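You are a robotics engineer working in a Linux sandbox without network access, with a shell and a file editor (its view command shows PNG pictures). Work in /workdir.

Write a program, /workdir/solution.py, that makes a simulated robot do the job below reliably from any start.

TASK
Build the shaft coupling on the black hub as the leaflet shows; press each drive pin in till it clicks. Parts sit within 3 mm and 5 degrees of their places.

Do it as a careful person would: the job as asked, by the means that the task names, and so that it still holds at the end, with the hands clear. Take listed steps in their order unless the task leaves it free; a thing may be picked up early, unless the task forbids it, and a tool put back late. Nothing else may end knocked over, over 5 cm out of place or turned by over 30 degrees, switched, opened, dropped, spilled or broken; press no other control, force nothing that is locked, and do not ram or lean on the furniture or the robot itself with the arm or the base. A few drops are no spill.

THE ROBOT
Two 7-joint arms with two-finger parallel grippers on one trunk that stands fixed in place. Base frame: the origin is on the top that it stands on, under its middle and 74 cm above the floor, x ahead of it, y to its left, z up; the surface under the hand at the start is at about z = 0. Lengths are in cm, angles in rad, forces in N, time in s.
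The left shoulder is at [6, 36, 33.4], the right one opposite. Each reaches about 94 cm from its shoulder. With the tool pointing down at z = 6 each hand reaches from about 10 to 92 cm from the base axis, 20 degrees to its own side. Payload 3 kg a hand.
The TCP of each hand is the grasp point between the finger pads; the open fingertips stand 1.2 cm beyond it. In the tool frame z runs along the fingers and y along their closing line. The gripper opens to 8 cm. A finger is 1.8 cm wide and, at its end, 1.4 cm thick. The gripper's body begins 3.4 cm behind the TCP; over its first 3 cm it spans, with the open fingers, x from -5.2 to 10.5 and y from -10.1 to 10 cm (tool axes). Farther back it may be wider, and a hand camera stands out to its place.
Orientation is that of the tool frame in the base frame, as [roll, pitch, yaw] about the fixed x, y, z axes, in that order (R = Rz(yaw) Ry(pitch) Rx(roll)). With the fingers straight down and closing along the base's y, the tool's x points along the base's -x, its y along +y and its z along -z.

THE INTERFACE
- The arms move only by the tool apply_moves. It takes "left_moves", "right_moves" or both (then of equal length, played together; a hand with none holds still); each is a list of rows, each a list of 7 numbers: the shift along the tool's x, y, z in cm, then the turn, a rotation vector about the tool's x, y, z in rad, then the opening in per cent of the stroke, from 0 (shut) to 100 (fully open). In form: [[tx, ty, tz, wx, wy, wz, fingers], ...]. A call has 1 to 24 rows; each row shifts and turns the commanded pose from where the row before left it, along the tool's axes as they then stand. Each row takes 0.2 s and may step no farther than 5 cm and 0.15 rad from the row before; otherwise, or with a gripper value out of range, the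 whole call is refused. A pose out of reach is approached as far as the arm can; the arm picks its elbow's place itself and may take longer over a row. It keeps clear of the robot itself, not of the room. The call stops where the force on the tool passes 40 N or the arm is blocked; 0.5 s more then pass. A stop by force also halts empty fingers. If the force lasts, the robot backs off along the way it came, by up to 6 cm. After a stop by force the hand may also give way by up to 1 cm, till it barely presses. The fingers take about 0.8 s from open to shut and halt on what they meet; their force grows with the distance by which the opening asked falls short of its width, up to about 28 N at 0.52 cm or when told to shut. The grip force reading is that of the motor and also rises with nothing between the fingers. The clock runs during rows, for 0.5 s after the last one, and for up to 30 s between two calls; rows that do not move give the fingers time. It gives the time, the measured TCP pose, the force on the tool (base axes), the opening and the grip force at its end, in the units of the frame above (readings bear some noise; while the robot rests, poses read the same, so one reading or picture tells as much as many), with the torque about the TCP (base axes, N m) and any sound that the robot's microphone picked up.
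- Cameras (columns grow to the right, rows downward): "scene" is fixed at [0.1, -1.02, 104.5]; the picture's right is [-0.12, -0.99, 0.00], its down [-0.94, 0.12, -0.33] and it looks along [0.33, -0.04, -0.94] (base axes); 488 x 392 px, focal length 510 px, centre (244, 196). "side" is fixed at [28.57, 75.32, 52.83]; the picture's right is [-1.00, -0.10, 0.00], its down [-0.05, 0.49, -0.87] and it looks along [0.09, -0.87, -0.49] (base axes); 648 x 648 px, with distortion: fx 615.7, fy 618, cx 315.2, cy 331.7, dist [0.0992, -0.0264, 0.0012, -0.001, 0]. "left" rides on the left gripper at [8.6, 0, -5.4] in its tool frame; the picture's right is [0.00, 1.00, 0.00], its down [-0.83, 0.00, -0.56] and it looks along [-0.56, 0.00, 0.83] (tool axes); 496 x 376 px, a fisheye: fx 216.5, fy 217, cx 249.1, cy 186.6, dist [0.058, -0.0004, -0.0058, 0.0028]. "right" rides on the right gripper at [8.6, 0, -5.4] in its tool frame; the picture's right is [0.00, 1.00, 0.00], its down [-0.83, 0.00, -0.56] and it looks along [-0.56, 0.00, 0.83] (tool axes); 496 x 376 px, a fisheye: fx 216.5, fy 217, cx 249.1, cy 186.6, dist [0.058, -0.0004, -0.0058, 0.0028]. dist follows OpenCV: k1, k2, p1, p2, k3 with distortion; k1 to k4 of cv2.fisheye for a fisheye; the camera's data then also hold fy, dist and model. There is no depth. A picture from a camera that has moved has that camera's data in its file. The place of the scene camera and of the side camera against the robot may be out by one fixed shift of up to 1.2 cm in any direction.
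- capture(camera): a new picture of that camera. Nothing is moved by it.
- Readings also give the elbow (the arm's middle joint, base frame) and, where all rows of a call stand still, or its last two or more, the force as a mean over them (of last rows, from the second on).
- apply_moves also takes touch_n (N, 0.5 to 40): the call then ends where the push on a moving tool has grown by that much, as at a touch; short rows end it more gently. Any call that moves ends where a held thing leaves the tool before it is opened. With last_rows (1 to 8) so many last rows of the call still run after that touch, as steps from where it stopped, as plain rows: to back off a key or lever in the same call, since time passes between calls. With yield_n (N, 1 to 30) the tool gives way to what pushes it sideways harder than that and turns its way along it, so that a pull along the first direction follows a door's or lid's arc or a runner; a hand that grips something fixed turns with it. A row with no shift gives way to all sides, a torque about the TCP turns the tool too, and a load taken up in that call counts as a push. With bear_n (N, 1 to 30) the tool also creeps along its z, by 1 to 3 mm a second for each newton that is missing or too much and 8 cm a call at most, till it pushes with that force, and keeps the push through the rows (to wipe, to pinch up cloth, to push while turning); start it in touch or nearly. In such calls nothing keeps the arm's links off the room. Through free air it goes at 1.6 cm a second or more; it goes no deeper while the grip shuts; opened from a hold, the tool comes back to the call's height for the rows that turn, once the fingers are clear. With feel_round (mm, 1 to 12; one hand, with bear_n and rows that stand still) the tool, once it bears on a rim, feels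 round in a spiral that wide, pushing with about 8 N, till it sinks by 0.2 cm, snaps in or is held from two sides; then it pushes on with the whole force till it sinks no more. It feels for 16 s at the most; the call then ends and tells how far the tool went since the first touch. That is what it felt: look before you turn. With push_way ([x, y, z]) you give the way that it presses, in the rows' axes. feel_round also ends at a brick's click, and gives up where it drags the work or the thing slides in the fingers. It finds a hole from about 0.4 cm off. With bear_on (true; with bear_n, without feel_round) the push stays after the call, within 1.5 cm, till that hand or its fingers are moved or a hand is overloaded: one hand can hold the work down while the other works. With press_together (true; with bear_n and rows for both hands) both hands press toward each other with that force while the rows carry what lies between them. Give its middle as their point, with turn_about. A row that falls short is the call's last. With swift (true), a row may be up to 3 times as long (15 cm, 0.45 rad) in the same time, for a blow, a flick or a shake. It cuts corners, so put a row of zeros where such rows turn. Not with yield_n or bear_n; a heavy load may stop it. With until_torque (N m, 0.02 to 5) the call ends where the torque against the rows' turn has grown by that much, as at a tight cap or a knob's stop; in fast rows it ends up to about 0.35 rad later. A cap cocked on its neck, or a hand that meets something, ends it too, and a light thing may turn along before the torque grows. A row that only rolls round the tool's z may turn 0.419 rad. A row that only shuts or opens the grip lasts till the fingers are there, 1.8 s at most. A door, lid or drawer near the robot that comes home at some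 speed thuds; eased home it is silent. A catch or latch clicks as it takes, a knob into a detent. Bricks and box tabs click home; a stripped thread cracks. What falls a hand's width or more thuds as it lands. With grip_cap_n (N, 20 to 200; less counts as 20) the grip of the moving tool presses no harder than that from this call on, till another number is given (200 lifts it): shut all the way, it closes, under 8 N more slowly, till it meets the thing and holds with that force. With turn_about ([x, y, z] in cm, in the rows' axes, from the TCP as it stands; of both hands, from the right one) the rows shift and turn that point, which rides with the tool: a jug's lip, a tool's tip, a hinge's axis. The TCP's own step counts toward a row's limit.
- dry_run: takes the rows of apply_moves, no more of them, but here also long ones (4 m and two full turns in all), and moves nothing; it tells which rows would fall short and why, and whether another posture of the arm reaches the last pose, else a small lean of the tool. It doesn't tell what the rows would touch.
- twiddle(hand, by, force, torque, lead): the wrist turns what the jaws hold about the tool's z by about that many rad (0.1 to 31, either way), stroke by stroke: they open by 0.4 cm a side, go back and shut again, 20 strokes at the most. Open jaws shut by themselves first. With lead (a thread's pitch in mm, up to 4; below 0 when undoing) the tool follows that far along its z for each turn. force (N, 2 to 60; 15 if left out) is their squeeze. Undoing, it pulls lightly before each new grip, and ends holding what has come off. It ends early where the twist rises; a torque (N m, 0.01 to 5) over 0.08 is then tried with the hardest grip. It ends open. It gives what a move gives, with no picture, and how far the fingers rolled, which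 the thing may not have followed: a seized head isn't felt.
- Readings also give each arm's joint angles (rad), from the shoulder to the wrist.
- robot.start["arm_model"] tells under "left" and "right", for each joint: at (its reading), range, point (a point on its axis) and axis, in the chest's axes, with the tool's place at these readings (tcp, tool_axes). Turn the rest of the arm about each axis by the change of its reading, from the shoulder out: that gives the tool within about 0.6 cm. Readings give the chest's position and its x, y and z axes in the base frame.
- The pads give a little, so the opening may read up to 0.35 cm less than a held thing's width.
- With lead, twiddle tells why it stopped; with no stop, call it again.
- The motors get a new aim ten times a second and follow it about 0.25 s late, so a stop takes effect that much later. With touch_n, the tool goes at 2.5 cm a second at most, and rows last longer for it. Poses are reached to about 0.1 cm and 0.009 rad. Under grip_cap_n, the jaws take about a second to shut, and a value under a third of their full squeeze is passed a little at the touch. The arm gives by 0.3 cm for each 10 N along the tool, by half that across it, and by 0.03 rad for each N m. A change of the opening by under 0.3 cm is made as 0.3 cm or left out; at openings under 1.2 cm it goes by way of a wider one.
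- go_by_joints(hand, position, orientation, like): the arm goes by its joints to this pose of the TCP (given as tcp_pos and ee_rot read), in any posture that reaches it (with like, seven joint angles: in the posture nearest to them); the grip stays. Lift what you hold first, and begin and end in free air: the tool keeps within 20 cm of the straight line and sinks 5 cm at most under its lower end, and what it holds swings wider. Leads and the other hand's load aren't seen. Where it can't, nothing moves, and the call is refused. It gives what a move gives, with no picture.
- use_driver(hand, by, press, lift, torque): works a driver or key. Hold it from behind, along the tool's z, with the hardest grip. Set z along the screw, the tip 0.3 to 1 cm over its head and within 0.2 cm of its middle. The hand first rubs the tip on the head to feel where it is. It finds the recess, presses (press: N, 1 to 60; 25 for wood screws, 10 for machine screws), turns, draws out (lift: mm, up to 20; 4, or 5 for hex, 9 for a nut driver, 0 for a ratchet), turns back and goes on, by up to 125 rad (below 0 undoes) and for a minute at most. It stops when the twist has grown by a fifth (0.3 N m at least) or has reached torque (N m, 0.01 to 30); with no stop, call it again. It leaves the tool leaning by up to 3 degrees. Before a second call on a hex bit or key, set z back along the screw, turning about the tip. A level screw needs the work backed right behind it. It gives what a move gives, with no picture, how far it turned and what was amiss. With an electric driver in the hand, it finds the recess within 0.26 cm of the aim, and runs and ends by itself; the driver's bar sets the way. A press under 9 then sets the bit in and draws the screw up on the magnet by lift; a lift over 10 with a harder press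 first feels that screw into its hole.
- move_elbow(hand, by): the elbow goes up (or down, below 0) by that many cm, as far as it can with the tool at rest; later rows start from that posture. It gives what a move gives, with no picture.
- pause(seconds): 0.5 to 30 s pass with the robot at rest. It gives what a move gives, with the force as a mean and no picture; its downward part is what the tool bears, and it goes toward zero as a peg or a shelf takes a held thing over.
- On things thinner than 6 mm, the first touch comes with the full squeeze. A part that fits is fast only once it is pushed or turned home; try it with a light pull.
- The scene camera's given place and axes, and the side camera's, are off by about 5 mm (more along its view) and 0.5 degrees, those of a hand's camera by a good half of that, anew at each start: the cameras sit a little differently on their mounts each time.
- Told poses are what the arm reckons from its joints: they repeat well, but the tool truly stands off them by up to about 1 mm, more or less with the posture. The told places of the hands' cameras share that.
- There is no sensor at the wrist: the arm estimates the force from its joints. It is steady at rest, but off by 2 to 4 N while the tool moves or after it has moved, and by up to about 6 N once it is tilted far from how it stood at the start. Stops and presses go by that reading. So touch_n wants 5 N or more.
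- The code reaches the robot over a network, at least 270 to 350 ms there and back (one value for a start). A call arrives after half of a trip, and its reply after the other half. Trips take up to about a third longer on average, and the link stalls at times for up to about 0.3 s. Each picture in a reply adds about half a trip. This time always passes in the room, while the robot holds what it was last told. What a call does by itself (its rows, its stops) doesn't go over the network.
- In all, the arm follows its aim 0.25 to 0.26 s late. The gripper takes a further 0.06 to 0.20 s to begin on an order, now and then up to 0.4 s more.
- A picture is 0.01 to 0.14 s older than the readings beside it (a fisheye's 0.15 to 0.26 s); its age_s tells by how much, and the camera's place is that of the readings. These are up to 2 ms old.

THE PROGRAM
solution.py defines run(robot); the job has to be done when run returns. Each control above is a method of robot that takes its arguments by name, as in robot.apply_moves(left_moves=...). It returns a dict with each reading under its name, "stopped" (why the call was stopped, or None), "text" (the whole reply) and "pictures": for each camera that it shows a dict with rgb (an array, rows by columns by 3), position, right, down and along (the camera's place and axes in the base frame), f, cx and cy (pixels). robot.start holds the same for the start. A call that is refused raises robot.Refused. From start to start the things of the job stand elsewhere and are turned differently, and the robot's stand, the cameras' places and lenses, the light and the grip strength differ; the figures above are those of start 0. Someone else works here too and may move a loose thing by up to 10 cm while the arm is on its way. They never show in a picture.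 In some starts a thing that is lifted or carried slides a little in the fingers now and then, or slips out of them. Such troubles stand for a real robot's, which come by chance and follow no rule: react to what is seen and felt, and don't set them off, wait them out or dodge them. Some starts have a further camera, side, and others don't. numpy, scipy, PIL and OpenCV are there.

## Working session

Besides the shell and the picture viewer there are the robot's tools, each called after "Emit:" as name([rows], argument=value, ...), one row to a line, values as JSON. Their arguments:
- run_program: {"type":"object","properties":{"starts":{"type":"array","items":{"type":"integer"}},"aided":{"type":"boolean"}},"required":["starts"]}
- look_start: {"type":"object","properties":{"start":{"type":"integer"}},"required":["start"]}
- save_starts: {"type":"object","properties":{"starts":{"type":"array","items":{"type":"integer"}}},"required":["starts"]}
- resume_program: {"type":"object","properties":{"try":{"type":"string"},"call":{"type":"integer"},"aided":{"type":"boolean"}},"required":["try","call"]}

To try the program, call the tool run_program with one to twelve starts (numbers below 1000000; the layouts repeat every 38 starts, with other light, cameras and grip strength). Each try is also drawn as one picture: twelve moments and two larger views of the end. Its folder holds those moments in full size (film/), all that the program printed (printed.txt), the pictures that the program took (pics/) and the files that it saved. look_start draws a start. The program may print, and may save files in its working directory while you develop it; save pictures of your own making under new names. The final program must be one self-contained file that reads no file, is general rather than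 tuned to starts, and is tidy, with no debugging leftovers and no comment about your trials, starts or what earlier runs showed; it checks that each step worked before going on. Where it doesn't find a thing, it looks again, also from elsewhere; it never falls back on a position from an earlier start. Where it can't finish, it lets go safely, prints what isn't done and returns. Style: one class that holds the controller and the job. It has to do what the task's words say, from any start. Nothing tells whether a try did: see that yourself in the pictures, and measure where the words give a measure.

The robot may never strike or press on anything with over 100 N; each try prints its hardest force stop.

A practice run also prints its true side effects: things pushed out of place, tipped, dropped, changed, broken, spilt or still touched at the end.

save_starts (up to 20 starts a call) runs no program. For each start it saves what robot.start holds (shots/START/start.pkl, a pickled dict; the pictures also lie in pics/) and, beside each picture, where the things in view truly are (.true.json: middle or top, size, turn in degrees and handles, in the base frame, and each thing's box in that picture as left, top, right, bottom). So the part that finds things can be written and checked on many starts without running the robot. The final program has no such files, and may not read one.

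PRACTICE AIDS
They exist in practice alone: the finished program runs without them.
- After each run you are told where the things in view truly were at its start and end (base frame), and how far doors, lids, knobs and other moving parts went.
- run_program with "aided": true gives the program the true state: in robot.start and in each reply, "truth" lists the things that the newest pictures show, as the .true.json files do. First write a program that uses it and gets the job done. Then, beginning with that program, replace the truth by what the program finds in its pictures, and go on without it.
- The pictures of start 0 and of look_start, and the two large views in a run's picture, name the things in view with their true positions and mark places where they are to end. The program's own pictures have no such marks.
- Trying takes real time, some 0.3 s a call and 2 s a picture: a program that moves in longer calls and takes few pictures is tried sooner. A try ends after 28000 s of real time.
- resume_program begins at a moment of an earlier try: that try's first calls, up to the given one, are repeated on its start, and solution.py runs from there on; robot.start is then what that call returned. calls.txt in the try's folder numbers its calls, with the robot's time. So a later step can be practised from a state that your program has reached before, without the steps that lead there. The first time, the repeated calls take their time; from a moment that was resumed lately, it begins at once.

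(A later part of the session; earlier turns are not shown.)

```bash
cd /workdir; cat src/b_motion.py src/e_plan.py
```

```text
    # ------------------------------------------------------------------ kinematics

    def pose(self, hand):
        axes = Rotation.from_euler("xyz", self.reading[hand + "_ee_rot"]).as_matrix()
        return np.array(self.reading[hand + "_tcp_pos"], float), axes

    def joints(self, hand):
        return np.array(self.reading[hand + "_joint angles"], float)

    def forward(self, hand, joints):
        """TCP, tool axes and balls along the links, for one posture or a stack of them."""
        arm = self.arms[hand]
        q = np.moveaxis(np.asarray(joints) * arm.signs, -1, 0)
        upper = turn_z(q[0]) @ turn_y(q[1]) @ turn_z(q[2])
        fore = upper @ turn_y(q[3])
        palm = fore @ turn_z(q[4]) @ turn_y(q[5])
        elbow = arm.shoulder + upper @ UPPER_ARM
        wrist = elbow + fore @ FOREARM
        centres = np.stack([(arm.shoulder + elbow) / 2] + [elbow + (wrist - elbow) * k / 4 for k in range(5)], -2)
        links = np.concatenate([centres, np.full(centres.shape[:-1] + (1,), 8.0)], -1)
        return wrist + palm @ HAND, palm @ turn_z(q[6]), links

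    def postures(self, hand, position, axes):
        """The postures that reach a pose, found by sweeping the last joint."""
        arm = self.arms[hand]
        q7 = np.linspace(arm.low[6], arm.high[6], 96) * arm.signs[6]
        palm = axes @ turn_z(-q7)
        reach = position - palm @ HAND - arm.shoulder
        a, b = np.linalg.norm(UPPER_ARM), np.linalg.norm(FOREARM)
        with np.errstate(invalid="ignore"):
            q4 = (np.arctan2(UPPER_ARM[0], UPPER_ARM[2]) - np.arctan2(FOREARM[0], FOREARM[2])
                  + np.arccos(((reach ** 2).sum(-1) - a * a - b * b) / (2 * a * b)))
            seen = turn_y(-q4) @ UPPER_ARM + FOREARM
            u, v, w = np.einsum("nij,ni->jn", palm, reach)
            spread = np.arccos(seen[:, 2] / np.hypot(u, w))
        found = []
        for flip in (1, -1):
            q6 = wrap(np.arctan2(-u, w) + flip * spread)
            q5 = wrap(np.arctan2(0, seen[:, 0]) - np.arctan2(v, u * np.cos(q6) + w * np.sin(q6)))
            upper = palm @ turn_y(-q6) @ turn_z(-q5) @ turn_y(-q4)
            for e in (1, -1):
                found.append(np.stack([np.arctan2(e * upper[:, 1, 2], e * upper[:, 0, 2]),
                                       e * np.arccos(np.clip(upper[:, 2, 2], -1, 1)),
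                                       np.arctan2(e * upper[:, 2, 1], -e * upper[:, 2, 0]), q4, q5, q6, q7], -1))
        found = np.concatenate(found) * arm.signs
        return found[((found > arm.low + 0.08) & (found < arm.high - 0.08)).all(1)]

    def easiest(self, hand, position, axes, near=None):
        """The least strained posture for a pose and its strain, or (None, inf)."""
        arm = self.arms[hand]
        q = self.postures(hand, position, axes)
        if not len(q):
            return None, np.inf
        slack = np.minimum(q - arm.low, arm.high - q)
        strain = q[:, 2] ** 2 + 0.5 * q[:, 4] ** 2 + (np.maximum(0, 0.6 - slack) ** 2) @ [8, 8, 8, 4, 8, 8, 8]
        best = (strain if near is None else strain + 5 * ((q - near) ** 2).sum(1)).argmin()
        return q[best], strain[best]

    # ------------------------------------------------------------------ obstacles

    def fixtures(self):
        """The robot's mast and arm bases, the wall, the leaflet and the rack."""
        blocks = [block((0, 0), 8, 5.3), block((-2.5, 0), 12.3, half=(9.6, 2.8), bottom=9.5),
                  block((1.7, 0), 100, 2.5, lean=-0.17), block((TABLE.far + 20, 0), 200, half=(20, 200)), self.leaflet]
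        for arm in self.arms.values():
            blocks.append(block(arm.shoulder - [6, 0, 0], 14, 9, half=(4.8, 0)))
            blocks.append(block(arm.shoulder, 42, 8))
        return blocks + self.rack

    def site(self, index, hub=None):
        """Where one of the six holes, or the centre, of the hub lies."""
        hub = hub or self.hub
        return hub.xy + (index != CENTRE) * BOLT_RADIUS * heading(hub.yaw + index * SIXTH)[:2]

    def stack_blocks(self, stacks, hub=None):
        return [block(self.site(index, hub), PARTS[kind].seat + PARTS[kind].height, PARTS[kind].radius)
                for index, stack in enumerate(stacks) for kind in stack]

    def part_blocks(self, part):
        shape = PARTS[part.kind]
        if part.kind == "pin":
            return [block(part.xy, 2 * PIN.radius, 0.2, (PIN.height / 2 - 0.2, PIN.radius - 0.2), part.yaw)]
        blocks = [block(part.xy, shape.height, shape.radius)]
        if part.kind in ("hub", "cover"):
            blocks.append(block(part.xy, SPIGOT_TOP if part.kind == "hub" else BOSS_TOP, shape.width / 2))
        return blocks

    def hub_blocks(self):
        return self.part_blocks(self.hub) + self.stack_blocks(self.stacks) if self.hub else []

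    def obstacles(self, without=None):
        blocks = self.fixtures() + ([] if without is self.hub else self.hub_blocks())
        return blocks + [b for part in self.parts if part is not without for b in self.part_blocks(part)]

    def arm_blocks(self, hand, joints):
        """An arm as an obstacle for the other one."""
        position, axes, links = self.forward(hand, joints)
        balls = np.concatenate([links, placed(BODY[:-6:4], position, axes), placed(BODY[-5:], position, axes)])
        return ([block(self.arms[hand].shoulder, 42, 13.5, bottom=20)]
                + [block(b, b[2] + b[3], b[3], bottom=b[2] - b[3]) for b in balls])

    def tool_balls(self, hand):
        arm = self.arms[hand]
        return np.concatenate([BODY, finger_balls(arm.opening)] + ([load_balls(arm.load)] if arm.load else []))

    def costs(self, hand, positions, axes, fingers, blocks, approach=6.0):
        """How awkward it is to come along the fingers into each of the poses; inf where it cannot be done."""
        way = [positions - back * axes[:, :, 2] for back in np.arange(0, approach + 1, 2.0)]
        other = self.arms[OTHER[hand]].resting
        guarded = [block(arm.shoulder, 42, SELF_GUARD) for arm in self.arms.values()] + other
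        finger_gap = np.min([gaps(placed(fingers, point, axes), blocks) for point in way[:3]], 0)
        body_gap = np.min([gaps(placed(BODY, point, axes), blocks + guarded) for point in way[::2]], 0)
        body_gap = np.minimum(body_gap, 0.35 + gaps(placed(BODY, positions, axes), [TOP]))
        possible = (finger_gap > 0.12) & (body_gap > 0.5)
        for position, turned in self.arms[hand].bad_poses:
            possible &= (np.linalg.norm(positions - position, axis=1) > 7) | (np.abs(axes - turned).max((1, 2)) > 0.2)
        costs = np.where(possible, 3 * np.maximum(0, 1 - finger_gap) + np.maximum(0, 2 - body_gap), np.inf)
        for points in way[::3]:
            for k in np.flatnonzero(np.isfinite(costs)):
                q, strain = self.easiest(hand, points[k], axes[k])
                natural = q is not None and q[2] ** 2 + 0.5 * q[4] ** 2 < 1.5
                clear = natural and gaps(self.forward(hand, q)[2][2:], self.fixtures() + other) > 0.3
                costs[k] += strain / len(way[::3]) if clear else np.inf
        return costs

    # ------------------------------------------------------------------ motion

    def take_reply(self, hand, reply):
        """Keeps the readings; tells whether the hand got where it was sent."""
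        arm = self.arms[hand]
        self.reading = reply
        self.clicked |= any(sound in reply["text"] for sound in ("snap", "click"))
        arm.parked = False
        if "out of reach" in reply["text"]:
            arm.bad_poses.append(arm.aim)
            arm.aim = self.pose(hand)
            raise RuntimeError(f"the {hand} arm falls short of its goal")
        if reply["stopped"]:
            arm.aim = self.pose(hand)
        if arm.load and reply[hand + "_width"] < arm.load.grasp.width - 1.0 or "left the tool" in str(reply["stopped"]):
            kind, arm.load = arm.load and arm.load.kind, None
            raise RuntimeError(f"the {kind} slipped out of the {hand} hand")
        return not reply["stopped"]

    def move(self, hand, position=None, axes=None, step=4.0, rest=0, **options):
        """Straight line to a pose; tells whether it ran through."""
        arm = self.arms[hand]
        start, turned = arm.aim
        position = start if position is None else np.asarray(position, float)
        axes = turned if axes is None else axes
        turn = Rotation.from_matrix(turned.T @ axes).as_rotvec()
        count = int(np.ceil(max(np.linalg.norm(position - start) / step, np.linalg.norm(turn) / 0.12, 1e-6)))
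        fingers = 100 * arm.opening / STROKE
        rows = []
        for _ in range(count):
            rows.append([*(turned.T @ (position - start) / count).tolist(), *(turn / count).tolist(), fingers])
            turned = turned @ Rotation.from_rotvec(turn / count).as_matrix()
        rows += [[0, 0, 0, 0, 0, 0, fingers]] * rest
        arm.aim = position, axes
        for first in range(0, len(rows), 24):
            if not self.take_reply(hand, self.robot.apply_moves(**{hand + "_moves": rows[first:first + 24]}, **options)):
                return False
        if "bear_n" in options:
            arm.aim = self.pose(hand)
        return True

    def withdraw(self, hand, z=FREE_HEIGHT):
        """Back along the fingers up to a height."""
        position, axes = self.arms[hand].aim
        back = -axes[:, 2] if axes[2, 2] < -0.5 else UP
        if position[2] < z - 0.1 and not self.move(hand, position + back * (z - position[2]) / back[2], step=2.5):
            raise RuntimeError(f"the {hand} hand is caught on something")

    def set_fingers(self, hand, opening, **options):
        self.arms[hand].opening = float(np.clip(opening, 0, STROKE))
        self.move(hand, **options)
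        return self.reading[hand + "_width"]

    def way_is_clear(self, hand, postures, blocks, room):
        """Whether a way by the joints keeps so much room; less will do near ends that have less."""
        path = np.concatenate([np.linspace(a, b, int(np.abs(b - a).max() / 0.03) + 3)
                               for a, b in zip(postures, postures[1:])])
        position, axes, links = self.forward(hand, path)
        from_start, from_goal = (np.linalg.norm(position - position[k], axis=1) for k in (0, -1))
        for balls in (placed(self.tool_balls(hand), position, axes), links[:, 2:]):
            gap = gaps(balls, blocks)
            near_ends = np.minimum(gap[0] + room / 20 * from_start, gap[-1] + room / 20 * from_goal) - 0.3
            if (gap < np.minimum(room, near_ends)).any():
                return False
        return True

    def follow(self, hand, start, goal):
        """One leg by the joints. A leg that the robot refuses is halved, or if short, made in a straight line."""
        position, axes, _ = self.forward(hand, goal)
        try:
            reply = self.robot.go_by_joints(hand=hand, position=position.tolist(), like=goal.tolist(),
                                            orientation=Rotation.from_matrix(axes).as_euler("xyz").tolist())
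        except self.robot.Refused:
            if np.abs(goal - start).max() > 0.6 or np.linalg.norm(position - self.pose(hand)[0]) > 14:
                self.follow(hand, start, (start + goal) / 2)
                self.follow(hand, (start + goal) / 2, goal)
                return
            arrived = self.move(hand, position, axes, step=2.5)
        else:
            self.arms[hand].aim = position, axes
            arrived = self.take_reply(hand, reply)
        if not arrived:
            raise RuntimeError(f"the {hand} arm was stopped on its way: {self.reading['stopped']}")

    def route(self, hand, position, axes):
        """Postures that lead through free air to a pose, over higher points if need be; None if there is no way."""
        start, here = self.joints(hand), self.pose(hand)
        goal, _ = self.easiest(hand, position, axes)
        blocks = self.obstacles() + self.arm_blocks(OTHER[hand], self.joints(OTHER[hand])) + [TOP]
        high_point, _ = self.easiest(hand, at((40, self.arms[hand].shoulder[1] / 2), 30), downward(np.pi))
        low_ways = (0, 0, False), (0, 6, False), (6, 0, False), (6, 6, False)
        high_ways = (0, 14, False), (14, 0, False), (14, 14, False), (0, 0, True), (14, 14, True), (25, 25, True)
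        ways = [*product((3.0, 1.5), low_ways), *product((3.0, 1.5), high_ways), *product([0.6], low_ways + high_ways)]
        for room, (out_here, out_there, detour) in ways * (goal is not None):
            route = [start]
            if out_here:
                route.append(self.easiest(hand, here[0] + out_here * way_out(here[1]), here[1], start)[0])
            if detour:
                route.append(high_point)
            if out_there:
                route.append(self.easiest(hand, position + out_there * way_out(axes), axes, goal)[0])
            route = [q for q in route if q is not None] + [goal]
            if self.way_is_clear(hand, route, blocks, room):
                return route
        return None

    def travel(self, hand, position, axes, alone=True):
        """Goes to a pose, by default after the other arm has made way."""
        if alone:
            self.park(OTHER[hand])
        route = self.route(hand, position, axes)
        if not route:
            self.arms[hand].bad_poses.append((position, axes))
            raise RuntimeError(f"the {hand} arm finds no way to {np.round(position)}")
        for start, goal in zip(route, route[1:]):
            self.follow(hand, start, goal)

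    def rest_pose(self, hand):
        side = np.sign(self.arms[hand].shoulder[1])
        return at(self.arms[hand].shoulder + [32, 22 * side, 0], 44), downward(np.pi + 0.5 * side)

    def park(self, hand):
        if not self.arms[hand].parked:
            self.travel(hand, *self.rest_pose(hand), alone=False)
            self.arms[hand].parked = True

    # ------------------------------------------------------------------ planning

    @staticmethod
    def grasp_pose(part, grasp):
        """Where the tool holds a lying part. A grasp's turn and offset count from the part's own axes."""
        return at(part.xy) + turn_z(part.yaw) @ grasp.offset, downward(part.yaw + grasp.turn, grasp.tilt)

    def grasp_costs(self, hand, part, grasps, blocks=None):
        """The costs of grasps that share one opening."""
        positions, axes = map(np.array, zip(*(self.grasp_pose(part, grasp) for grasp in grasps)))
        return self.costs(hand, positions, axes, finger_balls(grasps[0].opening), blocks or self.obstacles(part))

    def best_grasp(self, hand, part, any_way=False, blocks=None):
        """The best grasp by a hand, or None. Unless any way will do, it suits the part's way to its place."""
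        shape = PARTS[part.kind]
        slides = (0.0, -0.55, 0.55) if any_way else (0.0,)
        if part.kind != "pin":
            families = [(shape.width, list(product(AZIMUTHS, slides)))]
        elif not any_way:
            families = [(shape.width, [(0.0, 0.4)])]
        else:
            families = [(shape.width, [(turn, x * np.cos(turn)) for turn in (0, np.pi) for x in (-2.3, -1.6, -0.6, 0.5)]),
                        (2 * PIN_THIN, [(0.0, 2.0), (np.pi, -2.0)]),
                        (shape.height, list(product((-np.pi / 2, np.pi / 2), slides)))]
        best = None
        for tilt, (width, holds), play in product(TILTS if any_way else TILTS[:1], families, (1.5, 0.7)):
            least = max(4 * tilt, -9 * tilt) + 1.5 * (play < 1)
            lowest = gaps(placed(np.r_[BODY, finger_balls(width)], np.zeros(3), downward(0.0, tilt)), [TOP])
            height = max(0.17 - lowest, 0 if part.kind == "pin" else shape.grip)
            grasps = [Record(hand=hand, turn=turn, tilt=tilt, width=width, opening=width + play,
                             offset=at(slide * heading(turn), height), cost=least + 0.5 * abs(slide))
                      for turn, slide in holds if slide * tilt < 0.15]
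            if grasps and least < (best.cost if best else np.inf):
                for grasp, cost in zip(grasps, self.grasp_costs(hand, part, grasps, blocks)):
                    grasp.cost += cost
                    if grasp.cost < (best.cost if best else np.inf):
                        best = grasp
        return best

    def best_seat(self, hand, kind, index, azimuths=AZIMUTHS, hub=None):
        """The cost and the azimuth of the best way for a hand to put a part in its place on the hub."""
        shape, hub = PARTS[kind], hub or self.hub
        before = STEPS[:STEPS.index((kind, index))]
        stacks = [[k for k, i in before if i == site != index] for site in range(CENTRE + 1)]
        azimuths = hub.yaw + azimuths
        positions = np.tile(at(self.site(index, hub), shape.seat + shape.grip), (len(azimuths), 1))
        blocks = self.fixtures() + self.stack_blocks(stacks, hub) + self.part_blocks(hub)[1:] * (index != CENTRE)
        costs = self.costs(hand, positions, downward(azimuths), finger_balls(shape.width + 0.6), blocks)
        if index != CENTRE:
            costs += 0.3 * np.cos(azimuths - hub.yaw - index * SIXTH) + 0.3
        return costs.min(), azimuths[costs.argmin()]

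    def direct_grasp(self, part, seat_costs):
        """The best grasp from which the part can go straight to its place, or None."""
        options = []
        for hand in OTHER:
            seat_cost = seat_costs[OTHER[hand] if part.kind == "pin" else hand]
            grasp = self.best_grasp(hand, part) if np.isfinite(seat_cost) else None
            if grasp:
                options.append((grasp.cost + seat_cost + 0.7 * self.arms[hand].parked, hand, grasp))
        return min(options)[2] if options else None

    def any_grasp(self, part, blocks=None):
        grasps = filter(None, (self.best_grasp(hand, part, True, blocks) for hand in OTHER))
        return min(grasps, key=lambda grasp: grasp.cost, default=None)

    @staticmethod
    def span(part):
        """How far a lying part reaches from its middle."""
        return PIN.height / 2 if part.kind == "pin" else PARTS[part.kind].radius

    def free_spots(self, part, keep_out=()):
        """Places where a part could lie with room around it, the best first."""
        spots = np.array(list(product(np.arange(16, 60, 2.0), np.arange(-40, 41, 2.0))))
        balls = np.c_[spots, np.full(len(spots), 0.5), np.full(len(spots), self.span(part))][:, None]
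        wide = [block(self.hub.xy, 5, 11), *keep_out, self.leaflet + np.array([-5] + [0] * 8)]
        room = gaps(balls, self.obstacles(part) + wide)
        merit = np.minimum(room, 4.5) - 0.08 * np.hypot(spots[:, 0] - 38, spots[:, 1])
        return [spots[k] for k in np.argsort(-merit) if room[k] > 1.5]

    def hub_place(self):
        """The nearest place for the hub at which the hands have room to work on all of it."""
        def workable(xy, spare):
            hub = changed(self.hub, xy=xy)
            return (all(apart(arm.shoulder, xy) > 29 + spare for arm in self.arms.values())
                    and all(any(self.best_seat(hand, kind, index, hub=hub)[0] < 5.5 - spare for hand in OTHER)
                            for kind, index in STEPS if kind in ("collar", "cover")))

        if workable(self.hub.xy, 0):
            return self.hub.xy
        for distance, way in product(np.arange(3, 18, 1.5), (0, -0.5, 0.5, -1.0, 1.0, -1.5, 1.5)):
            path = np.linspace(self.hub.xy, self.hub.xy + distance * heading(way)[:2], 6)
            if gaps(np.c_[path[2:], np.tile([1, PARTS["hub"].radius], (4, 1))], self.fixtures()) > 1 and workable(path[-1], 1):
                return path[-1]
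        return self.hub.xy
```

```bash
cd /workdir; cat src/a_vision.py src/c_see.py
```

```text
def corrected(view, fix):
    """The view with its camera shifted and turned by a small correction in the camera's own axes."""
    position, axes = view.told
    return changed(view, position=position + axes @ fix[:3], axes=axes @ Rotation.from_rotvec(fix[3:]).as_matrix())


def project(view, points):
    local = (points - view.position) @ view.axes
    off_axis = np.hypot(local[..., 0], local[..., 1]) + 1e-9
    angle = np.arctan2(off_axis, local[..., 2])
    radius = angle * np.polyval([*view.dist[::-1], 1], np.minimum(angle, 1.5) ** 2)
    return local[..., :2] * (radius / off_axis)[..., None] * view.focal + view.centre


def masked(view, *shapes):
    """The view with what the shapes (tool-frame balls) hide blanked out."""
    hidden = np.zeros(view.image.shape[:2], np.uint8)
    for balls in shapes:
        pixels = project(view, placed(balls, *view.tool)[:, :3])
        cv2.fillConvexPoly(hidden, cv2.convexHull(pixels.round().astype(np.int32)), 1)
    return changed(view, image=np.where(cv2.dilate(hidden, np.ones((3, 3)))[..., None], np.float32("nan"), view.image))


def sample(view, pixels):
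    """Red, green and blue at the pixels, as multiples of the table's; NaN where the view shows nothing."""
    pixels = np.asarray(pixels, np.float32)
    flat = pixels if pixels.ndim == 3 else pixels.reshape(1, -1, 2)
    values = cv2.remap(view.image, flat[..., 0], flat[..., 1], cv2.INTER_LINEAR, borderValue=(np.nan,) * 3)
    return np.moveaxis(values.reshape(pixels.shape[:-1] + (3,)), -1, 0)


def top_view(view, centre, half, z, cell):
    """A square of the level plane at height z: its points and which colours the view shows there."""
    x, y = (np.arange(max(c - half, low), max(min(c + half, high), low + 1), cell)
            for c, low, high in zip(centre, (TABLE.near, -TABLE.side), (TABLE.far, TABLE.side)))
    points = np.stack(np.meshgrid(x, y, [z], indexing="ij"), -1)[:, :, 0]
    return points, colours(view, points)


def colours(view, points):
    """Which materials show at the points, from colour ratios against the green top."""
    red, green, blue = sample(view, project(view, points))
    warm, cool, light = np.log(red / green), np.log(blue / green), np.log(green)
    grey = (warm > 0.09) & (warm < 0.36) & (cool > -0.02) & (warm + cool > 0.19)
    return Record(shown=np.isfinite(green), table=(np.abs(warm) < 0.1) & (np.abs(cool) < 0.09) & (light > -2),
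                  pale=grey & (light > -0.3), dark=grey & (cool > 0.1) & (light <= -0.3), buffer=warm > 0.75,
                  collar=(warm > 0.12) & (cool < -0.16) & (cool < -0.95 * warm),
                  wood=(warm > 0.25) & (warm < 0.8) & (cool < -0.3 * warm) & (cool > -0.95 * warm))


def stencil(cell, reach):
    steps = np.arange(-np.ceil(reach / cell), np.ceil(reach / cell) + 1) * cell
    return np.meshgrid(steps, steps, indexing="ij")


def share(mask, shape):
    """At every cell, the share of the stencil's shape that the mask fills."""
    return cv2.filter2D(mask.astype(np.float32), -1, shape.astype(np.float32) / shape.sum(), borderType=cv2.BORDER_CONSTANT)


def peaks(score, least, cells):
    """Cells where the score passes `least` and is the highest within so many cells, best first."""
    score = score.copy()
    while score.max() > least:
        i, j = np.unravel_index(score.argmax(), score.shape)
        yield i, j, float(score[i, j])
        cv2.circle(score, (int(j), int(i)), int(cells), -1.0, -1)


def largest_patch(mask, cells):
    """The largest connected part of a mask that is at least so many cells wide."""
    wide = cv2.morphologyEx(mask.astype(np.uint8), cv2.MORPH_OPEN, np.ones((cells, cells)))
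    labels = cv2.connectedComponents(wide)[1]
    return labels == 1 + np.bincount(labels.ravel(), minlength=2)[1:].argmax()


def outline(view, xy, radius, bottom, top, count=32):
    """The silhouette of an upright cylinder: its top rim on the far side, its foot on the near side."""
    points, outward = circle(at(xy), radius, count)
    points[:, 2] = np.where(((points - view.position) * outward).sum(1) > 0, top, bottom)
    return points, outward


def pin_outline(view, centre, way):
    """The bright part of a lying pin, `way` leading from its thick end to its thin one."""
    stations = np.r_[np.linspace(0.3, PIN_SHANK - 0.3, 7), np.linspace(PIN_SHANK + 0.3, PIN.height - 0.3, 4)]
    spine = centre + 0.12 * UP + np.outer(stations - PIN.height / 2, way)
    radii = np.where(stations < PIN_SHANK, PIN.radius, PIN_THIN)[:, None] * 0.88
    sight = centre - view.position
    across = np.cross(way, sight) / np.linalg.norm(np.cross(way, sight))
    points, outward = [spine + radii * across, spine - radii * across], [across + 0 * spine, -across + 0 * spine]
    angles = np.linspace(-0.7, 0.7, 5)[:, None]
    for sign, radius in ((-1, PIN.radius - 0.1), (1, PIN_THIN - 0.1)):
        end = centre + sign * way * (PIN.height / 2 - 0.05)
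        points.append(end + radius * (np.cos(angles) * UP + np.sin(angles) * np.cross(UP, way)))
        outward.append(sign * way + 0 * angles)
    return np.concatenate(points), np.concatenate(outward)


def box_outline(view, xy, yaw, half, top):
    """The silhouette of a box that stands on the table."""
    steps = np.array([-0.8, -0.6, -0.4, 0.4, 0.6, 0.8])
    local = np.array([(s, side, 0) for side in (-1, 1) for s in steps] + [(side, s, 0) for side in (-1, 1) for s in steps])
    points, outward = at(xy) + (local * at(half)) @ turn_z(yaw).T, np.trunc(local) @ turn_z(yaw).T
    points[:, 2] = np.where(((points - view.position) * outward).sum(1) > 0, top, 0)
    return points, outward


def ink(name, red, green, blue):
    """A quantity that is high on a material and low on what surrounds it."""
    if name == "grey":
        return np.clip(np.log(red * blue / green ** 2) / 0.36, 0, 1)
    if name == "wood":
        return np.clip(np.log(red / green) / 0.45, 0, 1)
    return {"light": green, "shade": -green, "buffer": red - green, "collar": (red + green) / 2 - blue}[name]


def edge_near(view, points, outward, material, reach):
    """Where the ink falls off most steeply near each outline point."""
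    pixels = project(view, points)
    ways = project(view, points + 0.02 * outward) - pixels
    ways /= np.linalg.norm(ways, axis=1, keepdims=True)
    steps = np.arange(-reach - 0.75, reach + 0.8, 0.25)
    profile = ink(material, *sample(view, pixels[:, None] + steps[:, None] * ways[:, None]))
    fall = np.nan_to_num(profile[:, :-6] - profile[:, 6:])
    best = fall[:, 1:-1].argmax(1) + 1
    before, peak, after = (fall[np.arange(len(best)), best + k] for k in (-1, 0, 1))
    offset = steps[best + 3] + 0.125 * np.clip((before - after) / np.minimum(before - 2 * peak + after, -1e-6), -1, 1)
    shown = np.isfinite(profile[:, np.abs(steps) < 2.3]).all(1)
    return Record(pixels=pixels + offset[:, None] * ways, ways=ways, shown=shown,
                  found=shown & (peak > 0.15) & (peak >= np.maximum(before, after)))


def fit_edges(model, guess, spread, reaches=(5, 3, 2, 2)):
    """Fits model(x) -> [(view, points, outward, material)] to the edges in the pictures.

    Returns x and how well it fits, from 0 to 1."""
    x = guess = np.array(guess, float)
    for reach in reaches:
        edges = [edge_near(*outline, reach) for outline in model(x)]

        def misses(x):
            return np.concatenate([((project(view, points) - edge.pixels) * edge.ways).sum(1)[edge.found]
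                                   for (view, points, _, _), edge in zip(model(x), edges)])

        x = least_squares(lambda x: np.r_[misses(x), 0.3 * (x - guess) / spread], x, x_scale=spread,
                          loss="cauchy", f_scale=reach / 4, max_nfev=12).x
    shown = np.concatenate([edge.shown for edge in edges])
    return x, np.exp(-misses(x) ** 2).sum() / max(shown.sum(), 0.4 * len(shown))

    # ------------------------------------------------------------------ seeing

    def view_of(self, hand, picture):
        """A hand camera's picture with the hand blanked out; `bare` still shows what the hand holds."""
        arm = self.arms[hand]
        rgb = cv2.GaussianBlur(picture["rgb"].astype(np.float32), (0, 0), 0.6) + 4
        green = (rgb[..., 1] > 1.05 * np.maximum(rgb[..., 0], rgb[..., 2])) & (rgb[..., 1] > 30)
        if green.sum() > 3000:
            arm.table_colour = np.median(rgb[green], 0)
        axes = Rotation.from_matrix(np.transpose([picture[k] for k in ("right", "down", "along")])).as_matrix()
        view = Record(hand=hand, tool=self.pose(hand), told=(np.array(picture["position"], float), axes),
                      dist=np.array(picture["dist"]), image=(rgb / arm.table_colour).astype(np.float32),
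                      focal=np.array([picture["f"], picture["fy"]]), centre=np.array([picture["cx"], picture["cy"]]))
        palm = np.array([[x, y, z, 0] for x, z in ((2.6, -3.2), (4, -6)) for y in np.linspace(-11, 11, 7)])
        opening = self.reading[hand + "_width"]
        bare = masked(corrected(view, arm.lens_fix), palm, finger_balls(opening, [-1]), finger_balls(opening, [1]))
        return changed(masked(bare, load_balls(arm.load)) if arm.load else bare, bare=bare)

    def look(self, hand):
        return self.view_of(hand, self.robot.capture(camera=hand)["pictures"][hand])

    def look_at(self, hands, target, distance, tilt=0.0, azimuth=None, aim=0.22):
        """Takes a picture of a point, as nearly from the wanted pose as the arms allow.

        `aim` is the least angle between the fingers and the line of sight."""
        azimuths = AZIMUTHS + (azimuth or 0.0)
        for more_tilt, farther in ((0, 1), (0, 1.3), (0.3, 1.1), (0.3, 1.5), (0.6, 1.2), (0.6, 1.7), (-0.4, 1.5)):
            axes, angle = downward(azimuths, tilt + more_tilt), max(aim, 0.55 * (tilt + more_tilt))
            positions = target - axes @ (LENS + distance * farther * np.array([-np.sin(angle), 0, np.cos(angle)]))
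            options = []
            for hand in hands:
                costs = self.costs(hand, positions, axes, self.tool_balls(hand)[len(BODY):] + [0, 0, 0, 1],
                                   self.obstacles(), approach=0)
                costs += (azimuth is not None) * 8 * np.abs(wrap(AZIMUTHS)) + apart(self.arms[hand].shoulder, target) / 20
                options += [(cost, hand, k) for k, cost in enumerate(costs) if np.isfinite(cost) and positions[k, 2] > 5]
            for _, hand, k in sorted(options)[:3]:
                self.park(OTHER[hand])
                if self.route(hand, positions[k], axes[k]):
                    self.travel(hand, positions[k], axes[k])
                    return self.look(hand)
        raise RuntimeError(f"no hand can look at {np.round(target)}")

    def spot_discs(self, view, kind):
        """The black hub or the cover in a view, as a list of at most one part."""
        cell = 0.25
        points, seen = top_view(view, view.position, 1.1 * view.position[2] + 8, PARTS[kind].height, cell)
        mask = seen.dark if kind == "hub" else seen.pale
        r = np.hypot(*stencil(cell, 8.6))
        around = (r > 7.5) & (r < 8.5)
        score = (share(mask, ((r > 6.1) & (r < 6.7)) | ((r > 2.4) & (r < 3.1))) - share(mask, around)
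                 - (share(seen.table, around) < 0.4))
        for i, j, _ in peaks(score, 0.55, 40):
            angles = np.arange(120) * np.pi / 60
            rings = points[i, j] + np.multiply.outer(BOLT_RADIUS + np.linspace(-0.7, 0.7, 5), heading(angles))
            found = colours(view, rings)
            holes = found.shown & ~(found.dark if kind == "hub" else found.pale)
            sixfold = (holes * np.exp(6j * angles)).mean()
            if abs(sixfold) > 0.06:
                return [Record(kind=kind, xy=points[i, j, :2], yaw=np.angle(sixfold) / 6)]
        return []

    def spot_parts(self, view):
        """The loose parts that a view shows on the table."""
        cell = 0.125
        points, seen = top_view(view, view.position, 1.1 * view.position[2] + 3, 0.8, cell)
        x, y = stencil(cell, 3.4)
        r = np.hypot(x, y)
        parts = self.spot_discs(view, "cover")
        for kind, mask, margin in (("spacer", seen.pale, 0.5), ("collar", seen.collar, 0.45), ("buffer", seen.buffer, 0.8)):
            ring = PARTS[kind]
            wall = (r > ring.bore + 0.1) & (r < ring.radius - 0.05)
            around = (r > ring.radius + margin) & (r < ring.radius + margin + 0.5)
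            score = share(mask, wall) - share(mask, around) - (share(seen.table, around) < 0.4)
            if kind == "spacer":
                score -= share(mask, r < 0.8)
            parts += [Record(kind=kind, xy=points[i, j, :2], yaw=0.0) for i, j, _ in peaks(score, 0.6, 2.2 / cell)]
        scores, yaws = [], np.arange(12) * np.pi / 12
        for yaw in yaws:
            along, across = np.abs(x * np.cos(yaw) + y * np.sin(yaw)), np.abs(y * np.cos(yaw) - x * np.sin(yaw))
            outside = np.maximum(along - PIN.height / 2, across - 0.6)
            scores.append(share(seen.pale, outside < -0.05) - share(seen.pale, (outside > 0.25) & (outside < 0.8)))
        score = np.max(scores, 0) - (share(seen.table, (r > 2.4) & (r < 3.2)) < 0.4)
        for i, j, _ in peaks(score, 0.6, 1.5 / cell):
            pin = Record(kind="pin", xy=points[i, j, :2], yaw=yaws[np.argmax([s[i, j] for s in scores])])
            spine = points[i, j] + np.outer(np.linspace(-2, 2, 9), heading(pin.yaw))
            beside = [colours(view, spine + side * heading(pin.yaw + np.pi / 2)).pale.mean() for side in (-1.3, 1.3)]
            beyond = colours(view, points[i, j] + np.outer([-3.1, 3.1], heading(pin.yaw))).pale
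            taken = any(gaps(np.r_[pin.xy, 0.5, 0][None], self.part_blocks(p)) < 0.4 for p in parts)
            if max(beside) < 0.5 and not beyond.all() and not taken:
                parts.append(pin)
        parts = [p for p in parts if p.kind == "cover" or self.in_sight(view, p.xy)]
        return [p for p in (self.measure([view], p) for p in parts) if p.fit > 0.5]

    def in_sight(self, view, xy, z=0.8):
        """Whether a place on the table shows in the view, not too slantwise and not hidden."""
        point = at(xy, z)
        sight = view.position - point
        if apart(view.position, xy) > 1.25 * sight[2] or abs(xy[1]) > TABLE.side - 2:
            return False
        ray = point + np.outer(np.arange(0, 1, 0.5 / np.linalg.norm(sight)), sight)
        return (colours(view, circle(point, 2.0, 12)[0]).shown.all()
                and gaps(np.c_[ray, np.zeros(len(ray))], self.fixtures() + self.hub_blocks()) > -0.1)

    def note(self, view):
        """Brings the list of loose parts up to date with a view."""
        seen, kept = self.spot_parts(view), []
        for old in self.parts:
            new = self.nearest(seen, old.kind, old.xy, 1.8)
            if new:
                seen = [part for part in seen if part is not new]
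                if old.kind == "cover":
                    new.yaw = old.yaw + wrap(new.yaw - old.yaw, SIXTH)
                if new.range < old.range + 8:
                    vars(old).update(vars(new))
            patch = np.concatenate([circle(at(old.xy, 0.6), r * PARTS[old.kind].radius, 12)[0] for r in (0.5, 0.9)])
            bare = self.in_sight(view, old.xy) and colours(view, patch).table.mean() > 0.85
            replaced = any(apart(p.xy, old.xy) < (1.2 if p.kind != old.kind else 2 * PARTS[p.kind].radius - 0.5) for p in seen)
            if new or not (bare or replaced):
                kept.append(old)
        self.parts = kept + seen

    @staticmethod
    def nearest(parts, kind, xy, within):
        near = [part for part in parts if part.kind == kind and apart(part.xy, xy) < within]
        return min(near, key=lambda part: apart(part.xy, xy), default=None)

    def part_outlines(self, view, kind, xy, yaw, rise=0.0):
        shape = PARTS[kind]
        if kind == "pin":
            return [(view, *pin_outline(view, at(xy, PIN.radius + rise), heading(yaw)), "grey")]
        if kind == "hub":
            outlines = [(view, *outline(view, xy, 6.66, rise + FACE - 0.4, rise + FACE, 48), "grey")]
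            for index in HOLES:
                outlines += self.stack_outlines(view, self.site(index, Record(xy=xy, yaw=yaw)), self.stacks[index], rise)
            return outlines + self.part_outlines(view, "spacer", xy, 0, rise + FACE)[:len(self.stacks[CENTRE])]
        if kind == "cover":
            outlines = [(view, *outline(view, xy, shape.radius, rise, rise + shape.height, 48), "grey")]
            for index in HOLES:
                centre = at(self.site(index, Record(xy=xy, yaw=yaw)), rise + shape.height)
                outlines.append((view, *circle(centre, COVER_HOLE, 16), "shade"))
            return outlines
        if kind == "buffer":
            return [(view, *outline(view, xy, shape.radius, rise, rise + shape.height), "buffer")]
        top, material = at(xy, rise + shape.height), "light" if kind == "spacer" else kind
        bore, outward = circle(top, shape.bore + 0.03, 16)
        return [(view, *circle(top, shape.radius - 0.03), material), (view, bore, -outward, material)]

    def stack_outlines(self, view, xy, stack, rise):
        """The edges of one of the hub's holes with what has been fitted there."""
        rim = at(xy, rise + FACE + 0.1)
        if not stack:
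            return [(view, *circle(rim, 0.875, 16), "light"), (view, *circle(rim, 0.553, 16), "shade")]
        top = (view, *circle(at(xy, rise + PIN_TOP - 0.08), PIN.radius - 0.03, 16), "light")
        near_side = heading(np.arctan2(*(view.position - rim)[1::-1]) + np.linspace(-1.6, 1.6, 10))
        if stack[-1] == "buffer":
            return self.part_outlines(view, "buffer", xy, 0, rise + PARTS["buffer"].seat)
        if stack[-1] == "collar":
            collar = PARTS["collar"]
            return [top, (view, at(xy, rise + FACE + collar.height) + (collar.radius - 0.03) * near_side, near_side, "collar")]
        return [top, (view, rim + 0.875 * near_side, near_side, "light")]

    def measure(self, views, part):
        """The part fitted to its edges in the views, and how far it lies off the reckoned height where they tell."""
        fits = []
        large = part.kind in ("hub", "cover")
        for yaw in (part.yaw, part.yaw + np.pi)[:1 + (part.kind == "pin" and len(views) == 1)]:
            fits.append(fit_edges(lambda x: [o for v in views for o in self.part_outlines(v, part.kind, x[:2], *x[2:])],
                                  [*part.xy, yaw, 0], [0.5, 0.5, 0.2, 0.15 if len(views) > 1 or large else 0.001],
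                                  (7, 4, 2.5, 2) if large else (4, 2.5, 2)))
        x, fit = max(fits, key=lambda f: f[1])
        return changed(part, xy=x[:2], yaw=x[2], rise=x[3], fit=fit, range=np.linalg.norm(views[0].position - at(x)))

    def measure_load(self, view):
        """How the part in a hand sits against where it is thought to be, in its own axes: shift, turn and fit."""
        load = self.arms[view.hand].load
        base, axes = view.tool[0] + view.tool[1] @ load.base, view.tool[1] @ load.axes
        own = changed(view.bare, position=axes.T @ (view.position - base), axes=axes.T @ view.axes)
        x, fit = fit_edges(lambda x: self.part_outlines(own, load.kind, x[:2], x[3], x[2]), np.zeros(4),
                           [0.1, 0.1, 0.2, 0.03], (8, 5, 3, 2))
        return x[:3], x[3], fit

    def shows_fitted(self, view, kind, index):
        """Whether the view shows the top of a part where it is once fitted."""
        shape = PARTS[kind]
        radius = {"pin": 0.3, "cover": 2.75}.get(kind) or (shape.radius + shape.bore) / 2
        top = at(self.site(index), self.hub.rise + shape.seat + shape.height)
        seen = colours(view, circle(top, radius)[0])
        found = getattr(seen, kind, seen.pale)
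        return found.sum() / max(seen.shown.sum(), 1)
```

```bash
cd /workdir; cat src/d_survey.py proxy.py exp.py ed.py off.py sh.sh show.sh
```

```text
    # ------------------------------------------------------------------ the lie of the table

    def sweep(self, spots, height, enough=lambda: False):
        views = []
        for spot in spots:
            try:
                views.append(self.look_at(OTHER, at(spot), height, tilt=0.55, aim=0.55))
            except RuntimeError:
                continue
            if self.hub:
                self.note(views[-1])
            if enough():
                break
        return views

    def survey(self):
        """Finds the hub, the fixtures and the parts, and calibrates both cameras on the hub."""
        for hand in OTHER:
            self.withdraw(hand, 40)
        views = self.sweep(SURVEY, 40)
        self.find_fixtures(views)
        self.find_hub(views)
        for view in views:
            self.note(view)
        for hand in OTHER:
            self.calibrate(hand)
        self.parts = []
        views = [corrected(view, self.arms[view.hand].lens_fix) for view in views]
        self.find_fixtures(views)
        for view in views:
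            self.note(view)

    def find_fixtures(self, views):
        """The leaflet is the large patch where no view shows the table; the rack is the wood."""
        cell = 0.25
        grids = [[top_view(view, (0, 0), 100, z, cell) for view in views] for z in (0, RACK_TOP)]
        points = grids[0][0][0][..., :2]
        covered = ~np.any([seen.table for _, seen in grids[0]], 0)
        wood = np.sum([seen.wood for _, seen in grids[1]], 0) > 0.5 * np.sum([seen.shown for _, seen in grids[1]], 0)
        rack = largest_patch(wood & (points[..., 0] < 50), 3)
        if rack.sum() * cell ** 2 > 30:
            centre, sides, angle = cv2.minAreaRect(points[rack].astype(np.float32))
            near = [view for view in views if apart(view.position, centre) < 35]
            x, _ = fit_edges(lambda x: [(v, *box_outline(v, x[:2], x[2], x[3:], RACK_TOP), "wood") for v in near or views],
                             [*centre, np.radians(angle + 90 * (sides[0] > sides[1])), *(np.sort(sides) / 2 - 0.3)],
                             [0.5, 0.5, 0.1, 0.5, 0.5], (8, 5, 3, 2))
            self.rack = [block(x[:2], RACK_TOP, half=x[3:], yaw=x[2]), block(x[:2], 0.8, half=(0.9, x[4] + 1.9), yaw=x[2])]
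        for view in views:
            for cover in self.spot_discs(view, "cover"):
                covered &= np.linalg.norm(points - cover.xy, axis=-1) > PARTS["cover"].radius + 0.5
        leaflet = largest_patch(covered & (np.abs(points[..., 0] - 58) < 14) & (np.abs(points[..., 1]) < 55), 25)
        if leaflet.sum() * cell ** 2 > 100:
            (front, right), left = points[leaflet].min(0), points[leaflet][:, 1].max()
            self.leaflet = block((front + 19.5, (left + right) / 2), LEAFLET_TOP, half=(20, (left - right) / 2 + 0.5),
                                 lean=LEAFLET_LEAN)

    def find_hub(self, views):
        """Takes the hub from the view that shows it best; looks again from other places if none does."""
        for spots in ([], SURVEY, SEARCH):
            views = views + self.sweep(spots, 36)
            found = [self.measure([view], hub) for view in views for hub in self.spot_discs(view, "hub")]
            found = [hub for hub in found if hub.fit > 0.35]
            if found:
                hub = min(found, key=lambda hub: hub.range)
                self.hub = changed(hub, yaw=self.hub.yaw + wrap(hub.yaw - self.hub.yaw, SIXTH)) if self.hub else hub
                return
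        raise RuntimeError("the black hub is nowhere to be seen")

    def look_at_hub(self, hand, azimuth=None, distance=15, tilt=0.0, aim=0.22):
        """Measures the hub afresh with one hand's camera, and follows it if it has been moved."""
        for _ in range(4):
            view = self.look_at([hand], at(self.hub.xy, FACE), distance, tilt, azimuth, aim)
            guesses = [self.hub] + [changed(hub, yaw=self.hub.yaw + wrap(hub.yaw - self.hub.yaw, SIXTH))
                                    for hub in self.spot_discs(view, "hub") if apart(hub.xy, self.hub.xy) > 0.3]
            hub = max((self.measure([view], guess) for guess in guesses), key=lambda hub: hub.fit)
            if hub.fit < 0.4:
                self.find_hub([self.look_at([hand], at(self.hub.xy), 36, 0.55, aim=0.55)])
                continue
            moved, self.hub = apart(hub.xy, self.hub.xy), hub
            if moved < 1.0:
                return view
        raise RuntimeError("the black hub cannot be made out")

    def calibrate(self, hand):
        """Finds how the camera truly sits on its hand, from pictures of the hub from several sides."""
        for _ in range(3):
            views = [self.look_at_hub(hand, distance=24, tilt=0.5, aim=0.5)]
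            first = azimuth_of(views[0].tool[1])
            views += [self.look_at_hub(hand, first + turn, distance) for turn, distance in ((1.4, 16), (0, 14), (-1.4, 16))]
            x, fit = fit_edges(lambda x: [o for v in views for o in self.part_outlines(corrected(v, x[4:]), "hub", x[:2], *x[2:4])],
                               [*self.hub.xy, self.hub.yaw, 0, *np.zeros(6)],
                               [0.5, 0.5, 0.1, 0.03, 0.3, 0.3, 0.3, 0.005, 0.005, 0.005], (8, 5, 3, 2, 2))
            if fit > 0.7:
                self.arms[hand].lens_fix = x[4:]
                self.hub = changed(self.hub, xy=x[:2], yaw=x[2], rise=x[3])
                return
        raise RuntimeError(f"the {hand} camera cannot be calibrated")


import pickle, time, traceback
class Proxy:
    def __init__(s,robot):
        s._r=robot; s.start=robot.start; s.Refused=robot.Refused; s.out=open('out.txt','w',buffering=1); s.n=0; s.truth=robot.start.get('truth'); s.b=None; s.wall={}; s.t0=time.time()
    def watch(s,b):
        import copy
        s.b=b; s.L=[]; old=b.view_of; oldm=b.measure
        def view_of(hand,pic):
            p=dict(pic); p['png']=cv2.imencode('.png',p.pop('rgb'))[1]
            s.L.append(dict(n=s.n,who=s.who,hand=hand,pic=p,pose=b.pose(hand),opening=b.reading[hand+'_width'],truth=s.truth,state=copy.deepcopy({k:getattr(b,k) for k in('arms','parts','hub','stacks','rack','leaflet')})))
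            return old(hand,pic)
        def measure(views,part):
            import sys
            r=oldm(views,part); f=sys._getframe(1); f=f.f_back if f.f_code.co_name[0]=='<' else f
            if f.f_code.co_name not in('spot_parts','find_hub'): s.note('     m',part.kind,len(views),r.xy.round(2),round(r.yaw,3),'rise',round(r.rise,2),'fit',round(r.fit,2),s.off(r))
            return r
        b.view_of=view_of; b.measure=measure
    def off(s,r):
        if not s.truth: return ''
        t=min(s.truth,key=lambda t:apart(t['centre'],r.xy))
        return ('err',(r.xy-t['centre'][:2]).round(2).tolist()) if apart(t['centre'],r.xy)<1.5 else ''
    def fitted(s,kind,xy):
        T=[t for t in s.truth or [] if {'cover':'driven'}.get(kind,kind) in t['name'] and apart(t['centre'],xy)<3]
        return [(np.round(np.array(t['centre'])-at(xy),2).tolist(),t['tilt']) for t in T]
    def save(s): s.note('WALL',s.wall,time.time()-s.t0,time.process_time(),time.ctime(s.t0)); pickle.dump(s.L,open('log.pkl','wb'))
    def note(s,*a): print(*a,file=s.out)
    def __getattr__(s,name):
        def f(**k):
            import sys
            fr=sys._getframe(1); who=[]
            while fr and fr.f_code.co_name not in('run','build'):
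                if fr.f_code.co_name[0]!='<': who.append(fr.f_code.co_name)
                fr=fr.f_back
            who=s.who='/'.join(who[::-1])
            h=k.get('hand') or k.get('camera') or ('left' if 'left_moves' in k else 'right')
            t0=time.time()
            try: r=getattr(s._r,name)(**k)
            except s.Refused as e:
                s.note('   REFUSED',who,h,np.round(k.get('position',0),1),np.round(k.get('like',0),2),str(e)[:150]); raise
            s.wall[name]=s.wall.get(name,0)+time.time()-t0; s.n+=1; s.truth=r.get('truth',s.truth)
            if name=='capture': s.note(s.n,who,h,'PIC'); return r
            ex=[l[:170] for l in r['text'].split('\n') if not l.startswith(('left_','right_','chest','time','left joints','right joints','stops so','head pan'))]
            if name=='dry_run': s.note(s.n,who,h,ex); return r
            s.note(s.n,r['time_s'],who,h[0],r[h+'_tcp_pos'],'F',r[h+'_contact_force'],'w',r[h+'_width'],r[h+'_grip_force'],*([np.round(r[h+'_joint angles'],1)] if name=='go_by_joints' else []),*ex,s.inhand(r,h))
            return r
        return f
    def inhand(s,r,h):
        if not s.truth or not s.b or not s.b.arms[h].load: return ''
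        p=np.array(r[h+'_tcp_pos']); R=Rotation.from_euler('xyz',r[h+'_ee_rot']).as_matrix()
        t=min(s.truth,key=lambda t:np.linalg.norm(t['centre']-p))
        return f"<{t['name'][-6:]} {np.round(R.T@(t['centre']-p),2)} {t['tilt']}>" if np.linalg.norm(t['centre']-p)<4 else ''

def run(robot):
    robot=Proxy(robot); b=CouplingBuilder(robot); robot.watch(b)
    try: b.build()
    except Exception: robot.note(traceback.format_exc()); print(traceback.format_exc()[-400:])
    robot.save()
def sub(f,a,b,cnt=1):
    p='/workdir/src/'+f; s=open(p).read(); assert a in s,(f,a[:60]); open(p,'w').write(s.replace(a,b) if cnt==0 else s.replace(a,b,cnt))
def fn(f,name,new):
    import re
    p='/workdir/src/'+f; s=open(p).read(); m=re.search(r'^( *)(@staticmethod\n *)?def '+name+r'\(',s,re.M); assert m,name
    ind=m.group(1); e=re.compile(r'\n+(?= {0,%d}[^ \n])'%len(ind)).search(s,s.index(':\n',m.end()))
    j=e.start() if e else len(s.rstrip('\n'))
    open(p,'w').write(s[:m.start()]+new.strip('\n')+s[j:] if new.strip() else s[:m.start()].rstrip('\n')+s[j:])
from core import *; from tools import *
import time,glob,collections
np.set_printoptions(precision=3,suppress=True,linewidth=170)
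class R: pass
def builder(n):
    r=R(); r.start=pickle.load(open(f'shots/{n%38}/start.pkl','rb')); return CouplingBuilder(r)
def view(b,l):
    b.reading=dict(b.reading); h=l['hand']; b.reading[h+'_tcp_pos']=l['pose'][0]; b.reading[h+'_ee_rot']=Rotation.from_matrix(l['pose'][1]).as_euler('xyz'); b.reading[h+'_width']=l['opening']
    return b.view_of(h,l['pic'])
def draw(v,outs,rgb,k=3):
    im=cv2.resize(rgb[...,::-1],None,fx=k,fy=k,interpolation=cv2.INTER_CUBIC)
    for o in outs:
        for u in project(v,o[1]): cv2.circle(im,tuple(((u+.5)*k-.5).round().astype(int).tolist()),1,(255,0,255),-1)
    return im
def mosaic(b,V,z=0,cell=1/6):
    x,y=np.meshgrid(np.arange(80,-5,-cell),np.arange(62,-62,-cell),indexing='ij'); P=np.dstack([x,y,0*x+z]); best=np.full(x.shape,1e9); im=np.zeros(P.shape)
    for v in V:
        c=np.moveaxis(sample(v,project(v,P)),0,-1); d=np.linalg.norm(P-v.position,axis=-1); d[~np.isfinite(c[...,0])]=1e9
        m=d<best; best[m]=d[m]; im[m]=c[m]
    im=np.clip(im*[80,98,83],0,255).astype(np.uint8)[...,::-1].copy()
    for k in b.obstacles():
        g=gaps(np.c_[P.reshape(-1,3)+[0,0,.1],np.zeros(x.size)][:,None],[k]).reshape(x.shape)
        cs,_=cv2.findContours((g<0).astype(np.uint8),cv2.RETR_LIST,cv2.CHAIN_APPROX_NONE); cv2.drawContours(im,cs,-1,(255,0,255),1)
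    return im
def load(run):
    L=pickle.load(open(glob.glob(f'runs/{run}/log.pkl')[0],'rb')); b=builder(int(run.split('start')[1]))
    for l in L: l['pic']['rgb']=cv2.imdecode(l['pic']['png'],1)
    return b,L
def restore(b,l):
    import copy
    for k,x in copy.deepcopy(l['state']).items(): setattr(b,k,x)
    return view(b,l)
#!/bin/bash
# sh.sh run from to : compact log lines between call numbers
awk -v a=$2 -v b=$3 '{ if ($1 ~ /^[0-9]+$/) n=$1; if (n>=a && n<=b) print }' runs/$1/out.txt | sed -e 's/stopped in row \([0-9]*\) ([a-z ]*): the force on the tool changed.*/TOUCH@\1/' -e 's#persist/##; s#fit/##; s#/move##; s#look_at_hub/look_at#hub#; s#travel/follow#go#; s#set_fingers#f#; s#, #,#g; s/it found no way there; nothing moved//' | cut -c1-${4:-190}
show () 
{ 
    n=$(grep -n "^SHOWS $2" runs/$1/out.txt | head -1 | cut -d: -f1);
    sed -n $((n-$3)),${n}p runs/$1/out.txt | sed -e 's/stopped in row \([0-9]*\) ([a-z ]*): the force on the tool changed.*pose is now the measured one/TOUCH@\1/' -e 's/stopped in row \([0-9]*\) ([a-z ]*): the force on the tool changed[^<]*/TOUCH@\1 /' -e 's#persist/##; s#fit/##; s#/move##; s#look_at_hub/look_at#hub#; s#travel/follow#go#; s#set_fingers#f#; s#, #,#g; s/stopped in row.*measured one//; s/the [a-z]* tool went since the first touch//' | grep -v PIC | cut -c1-170
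}
show "$@"
```

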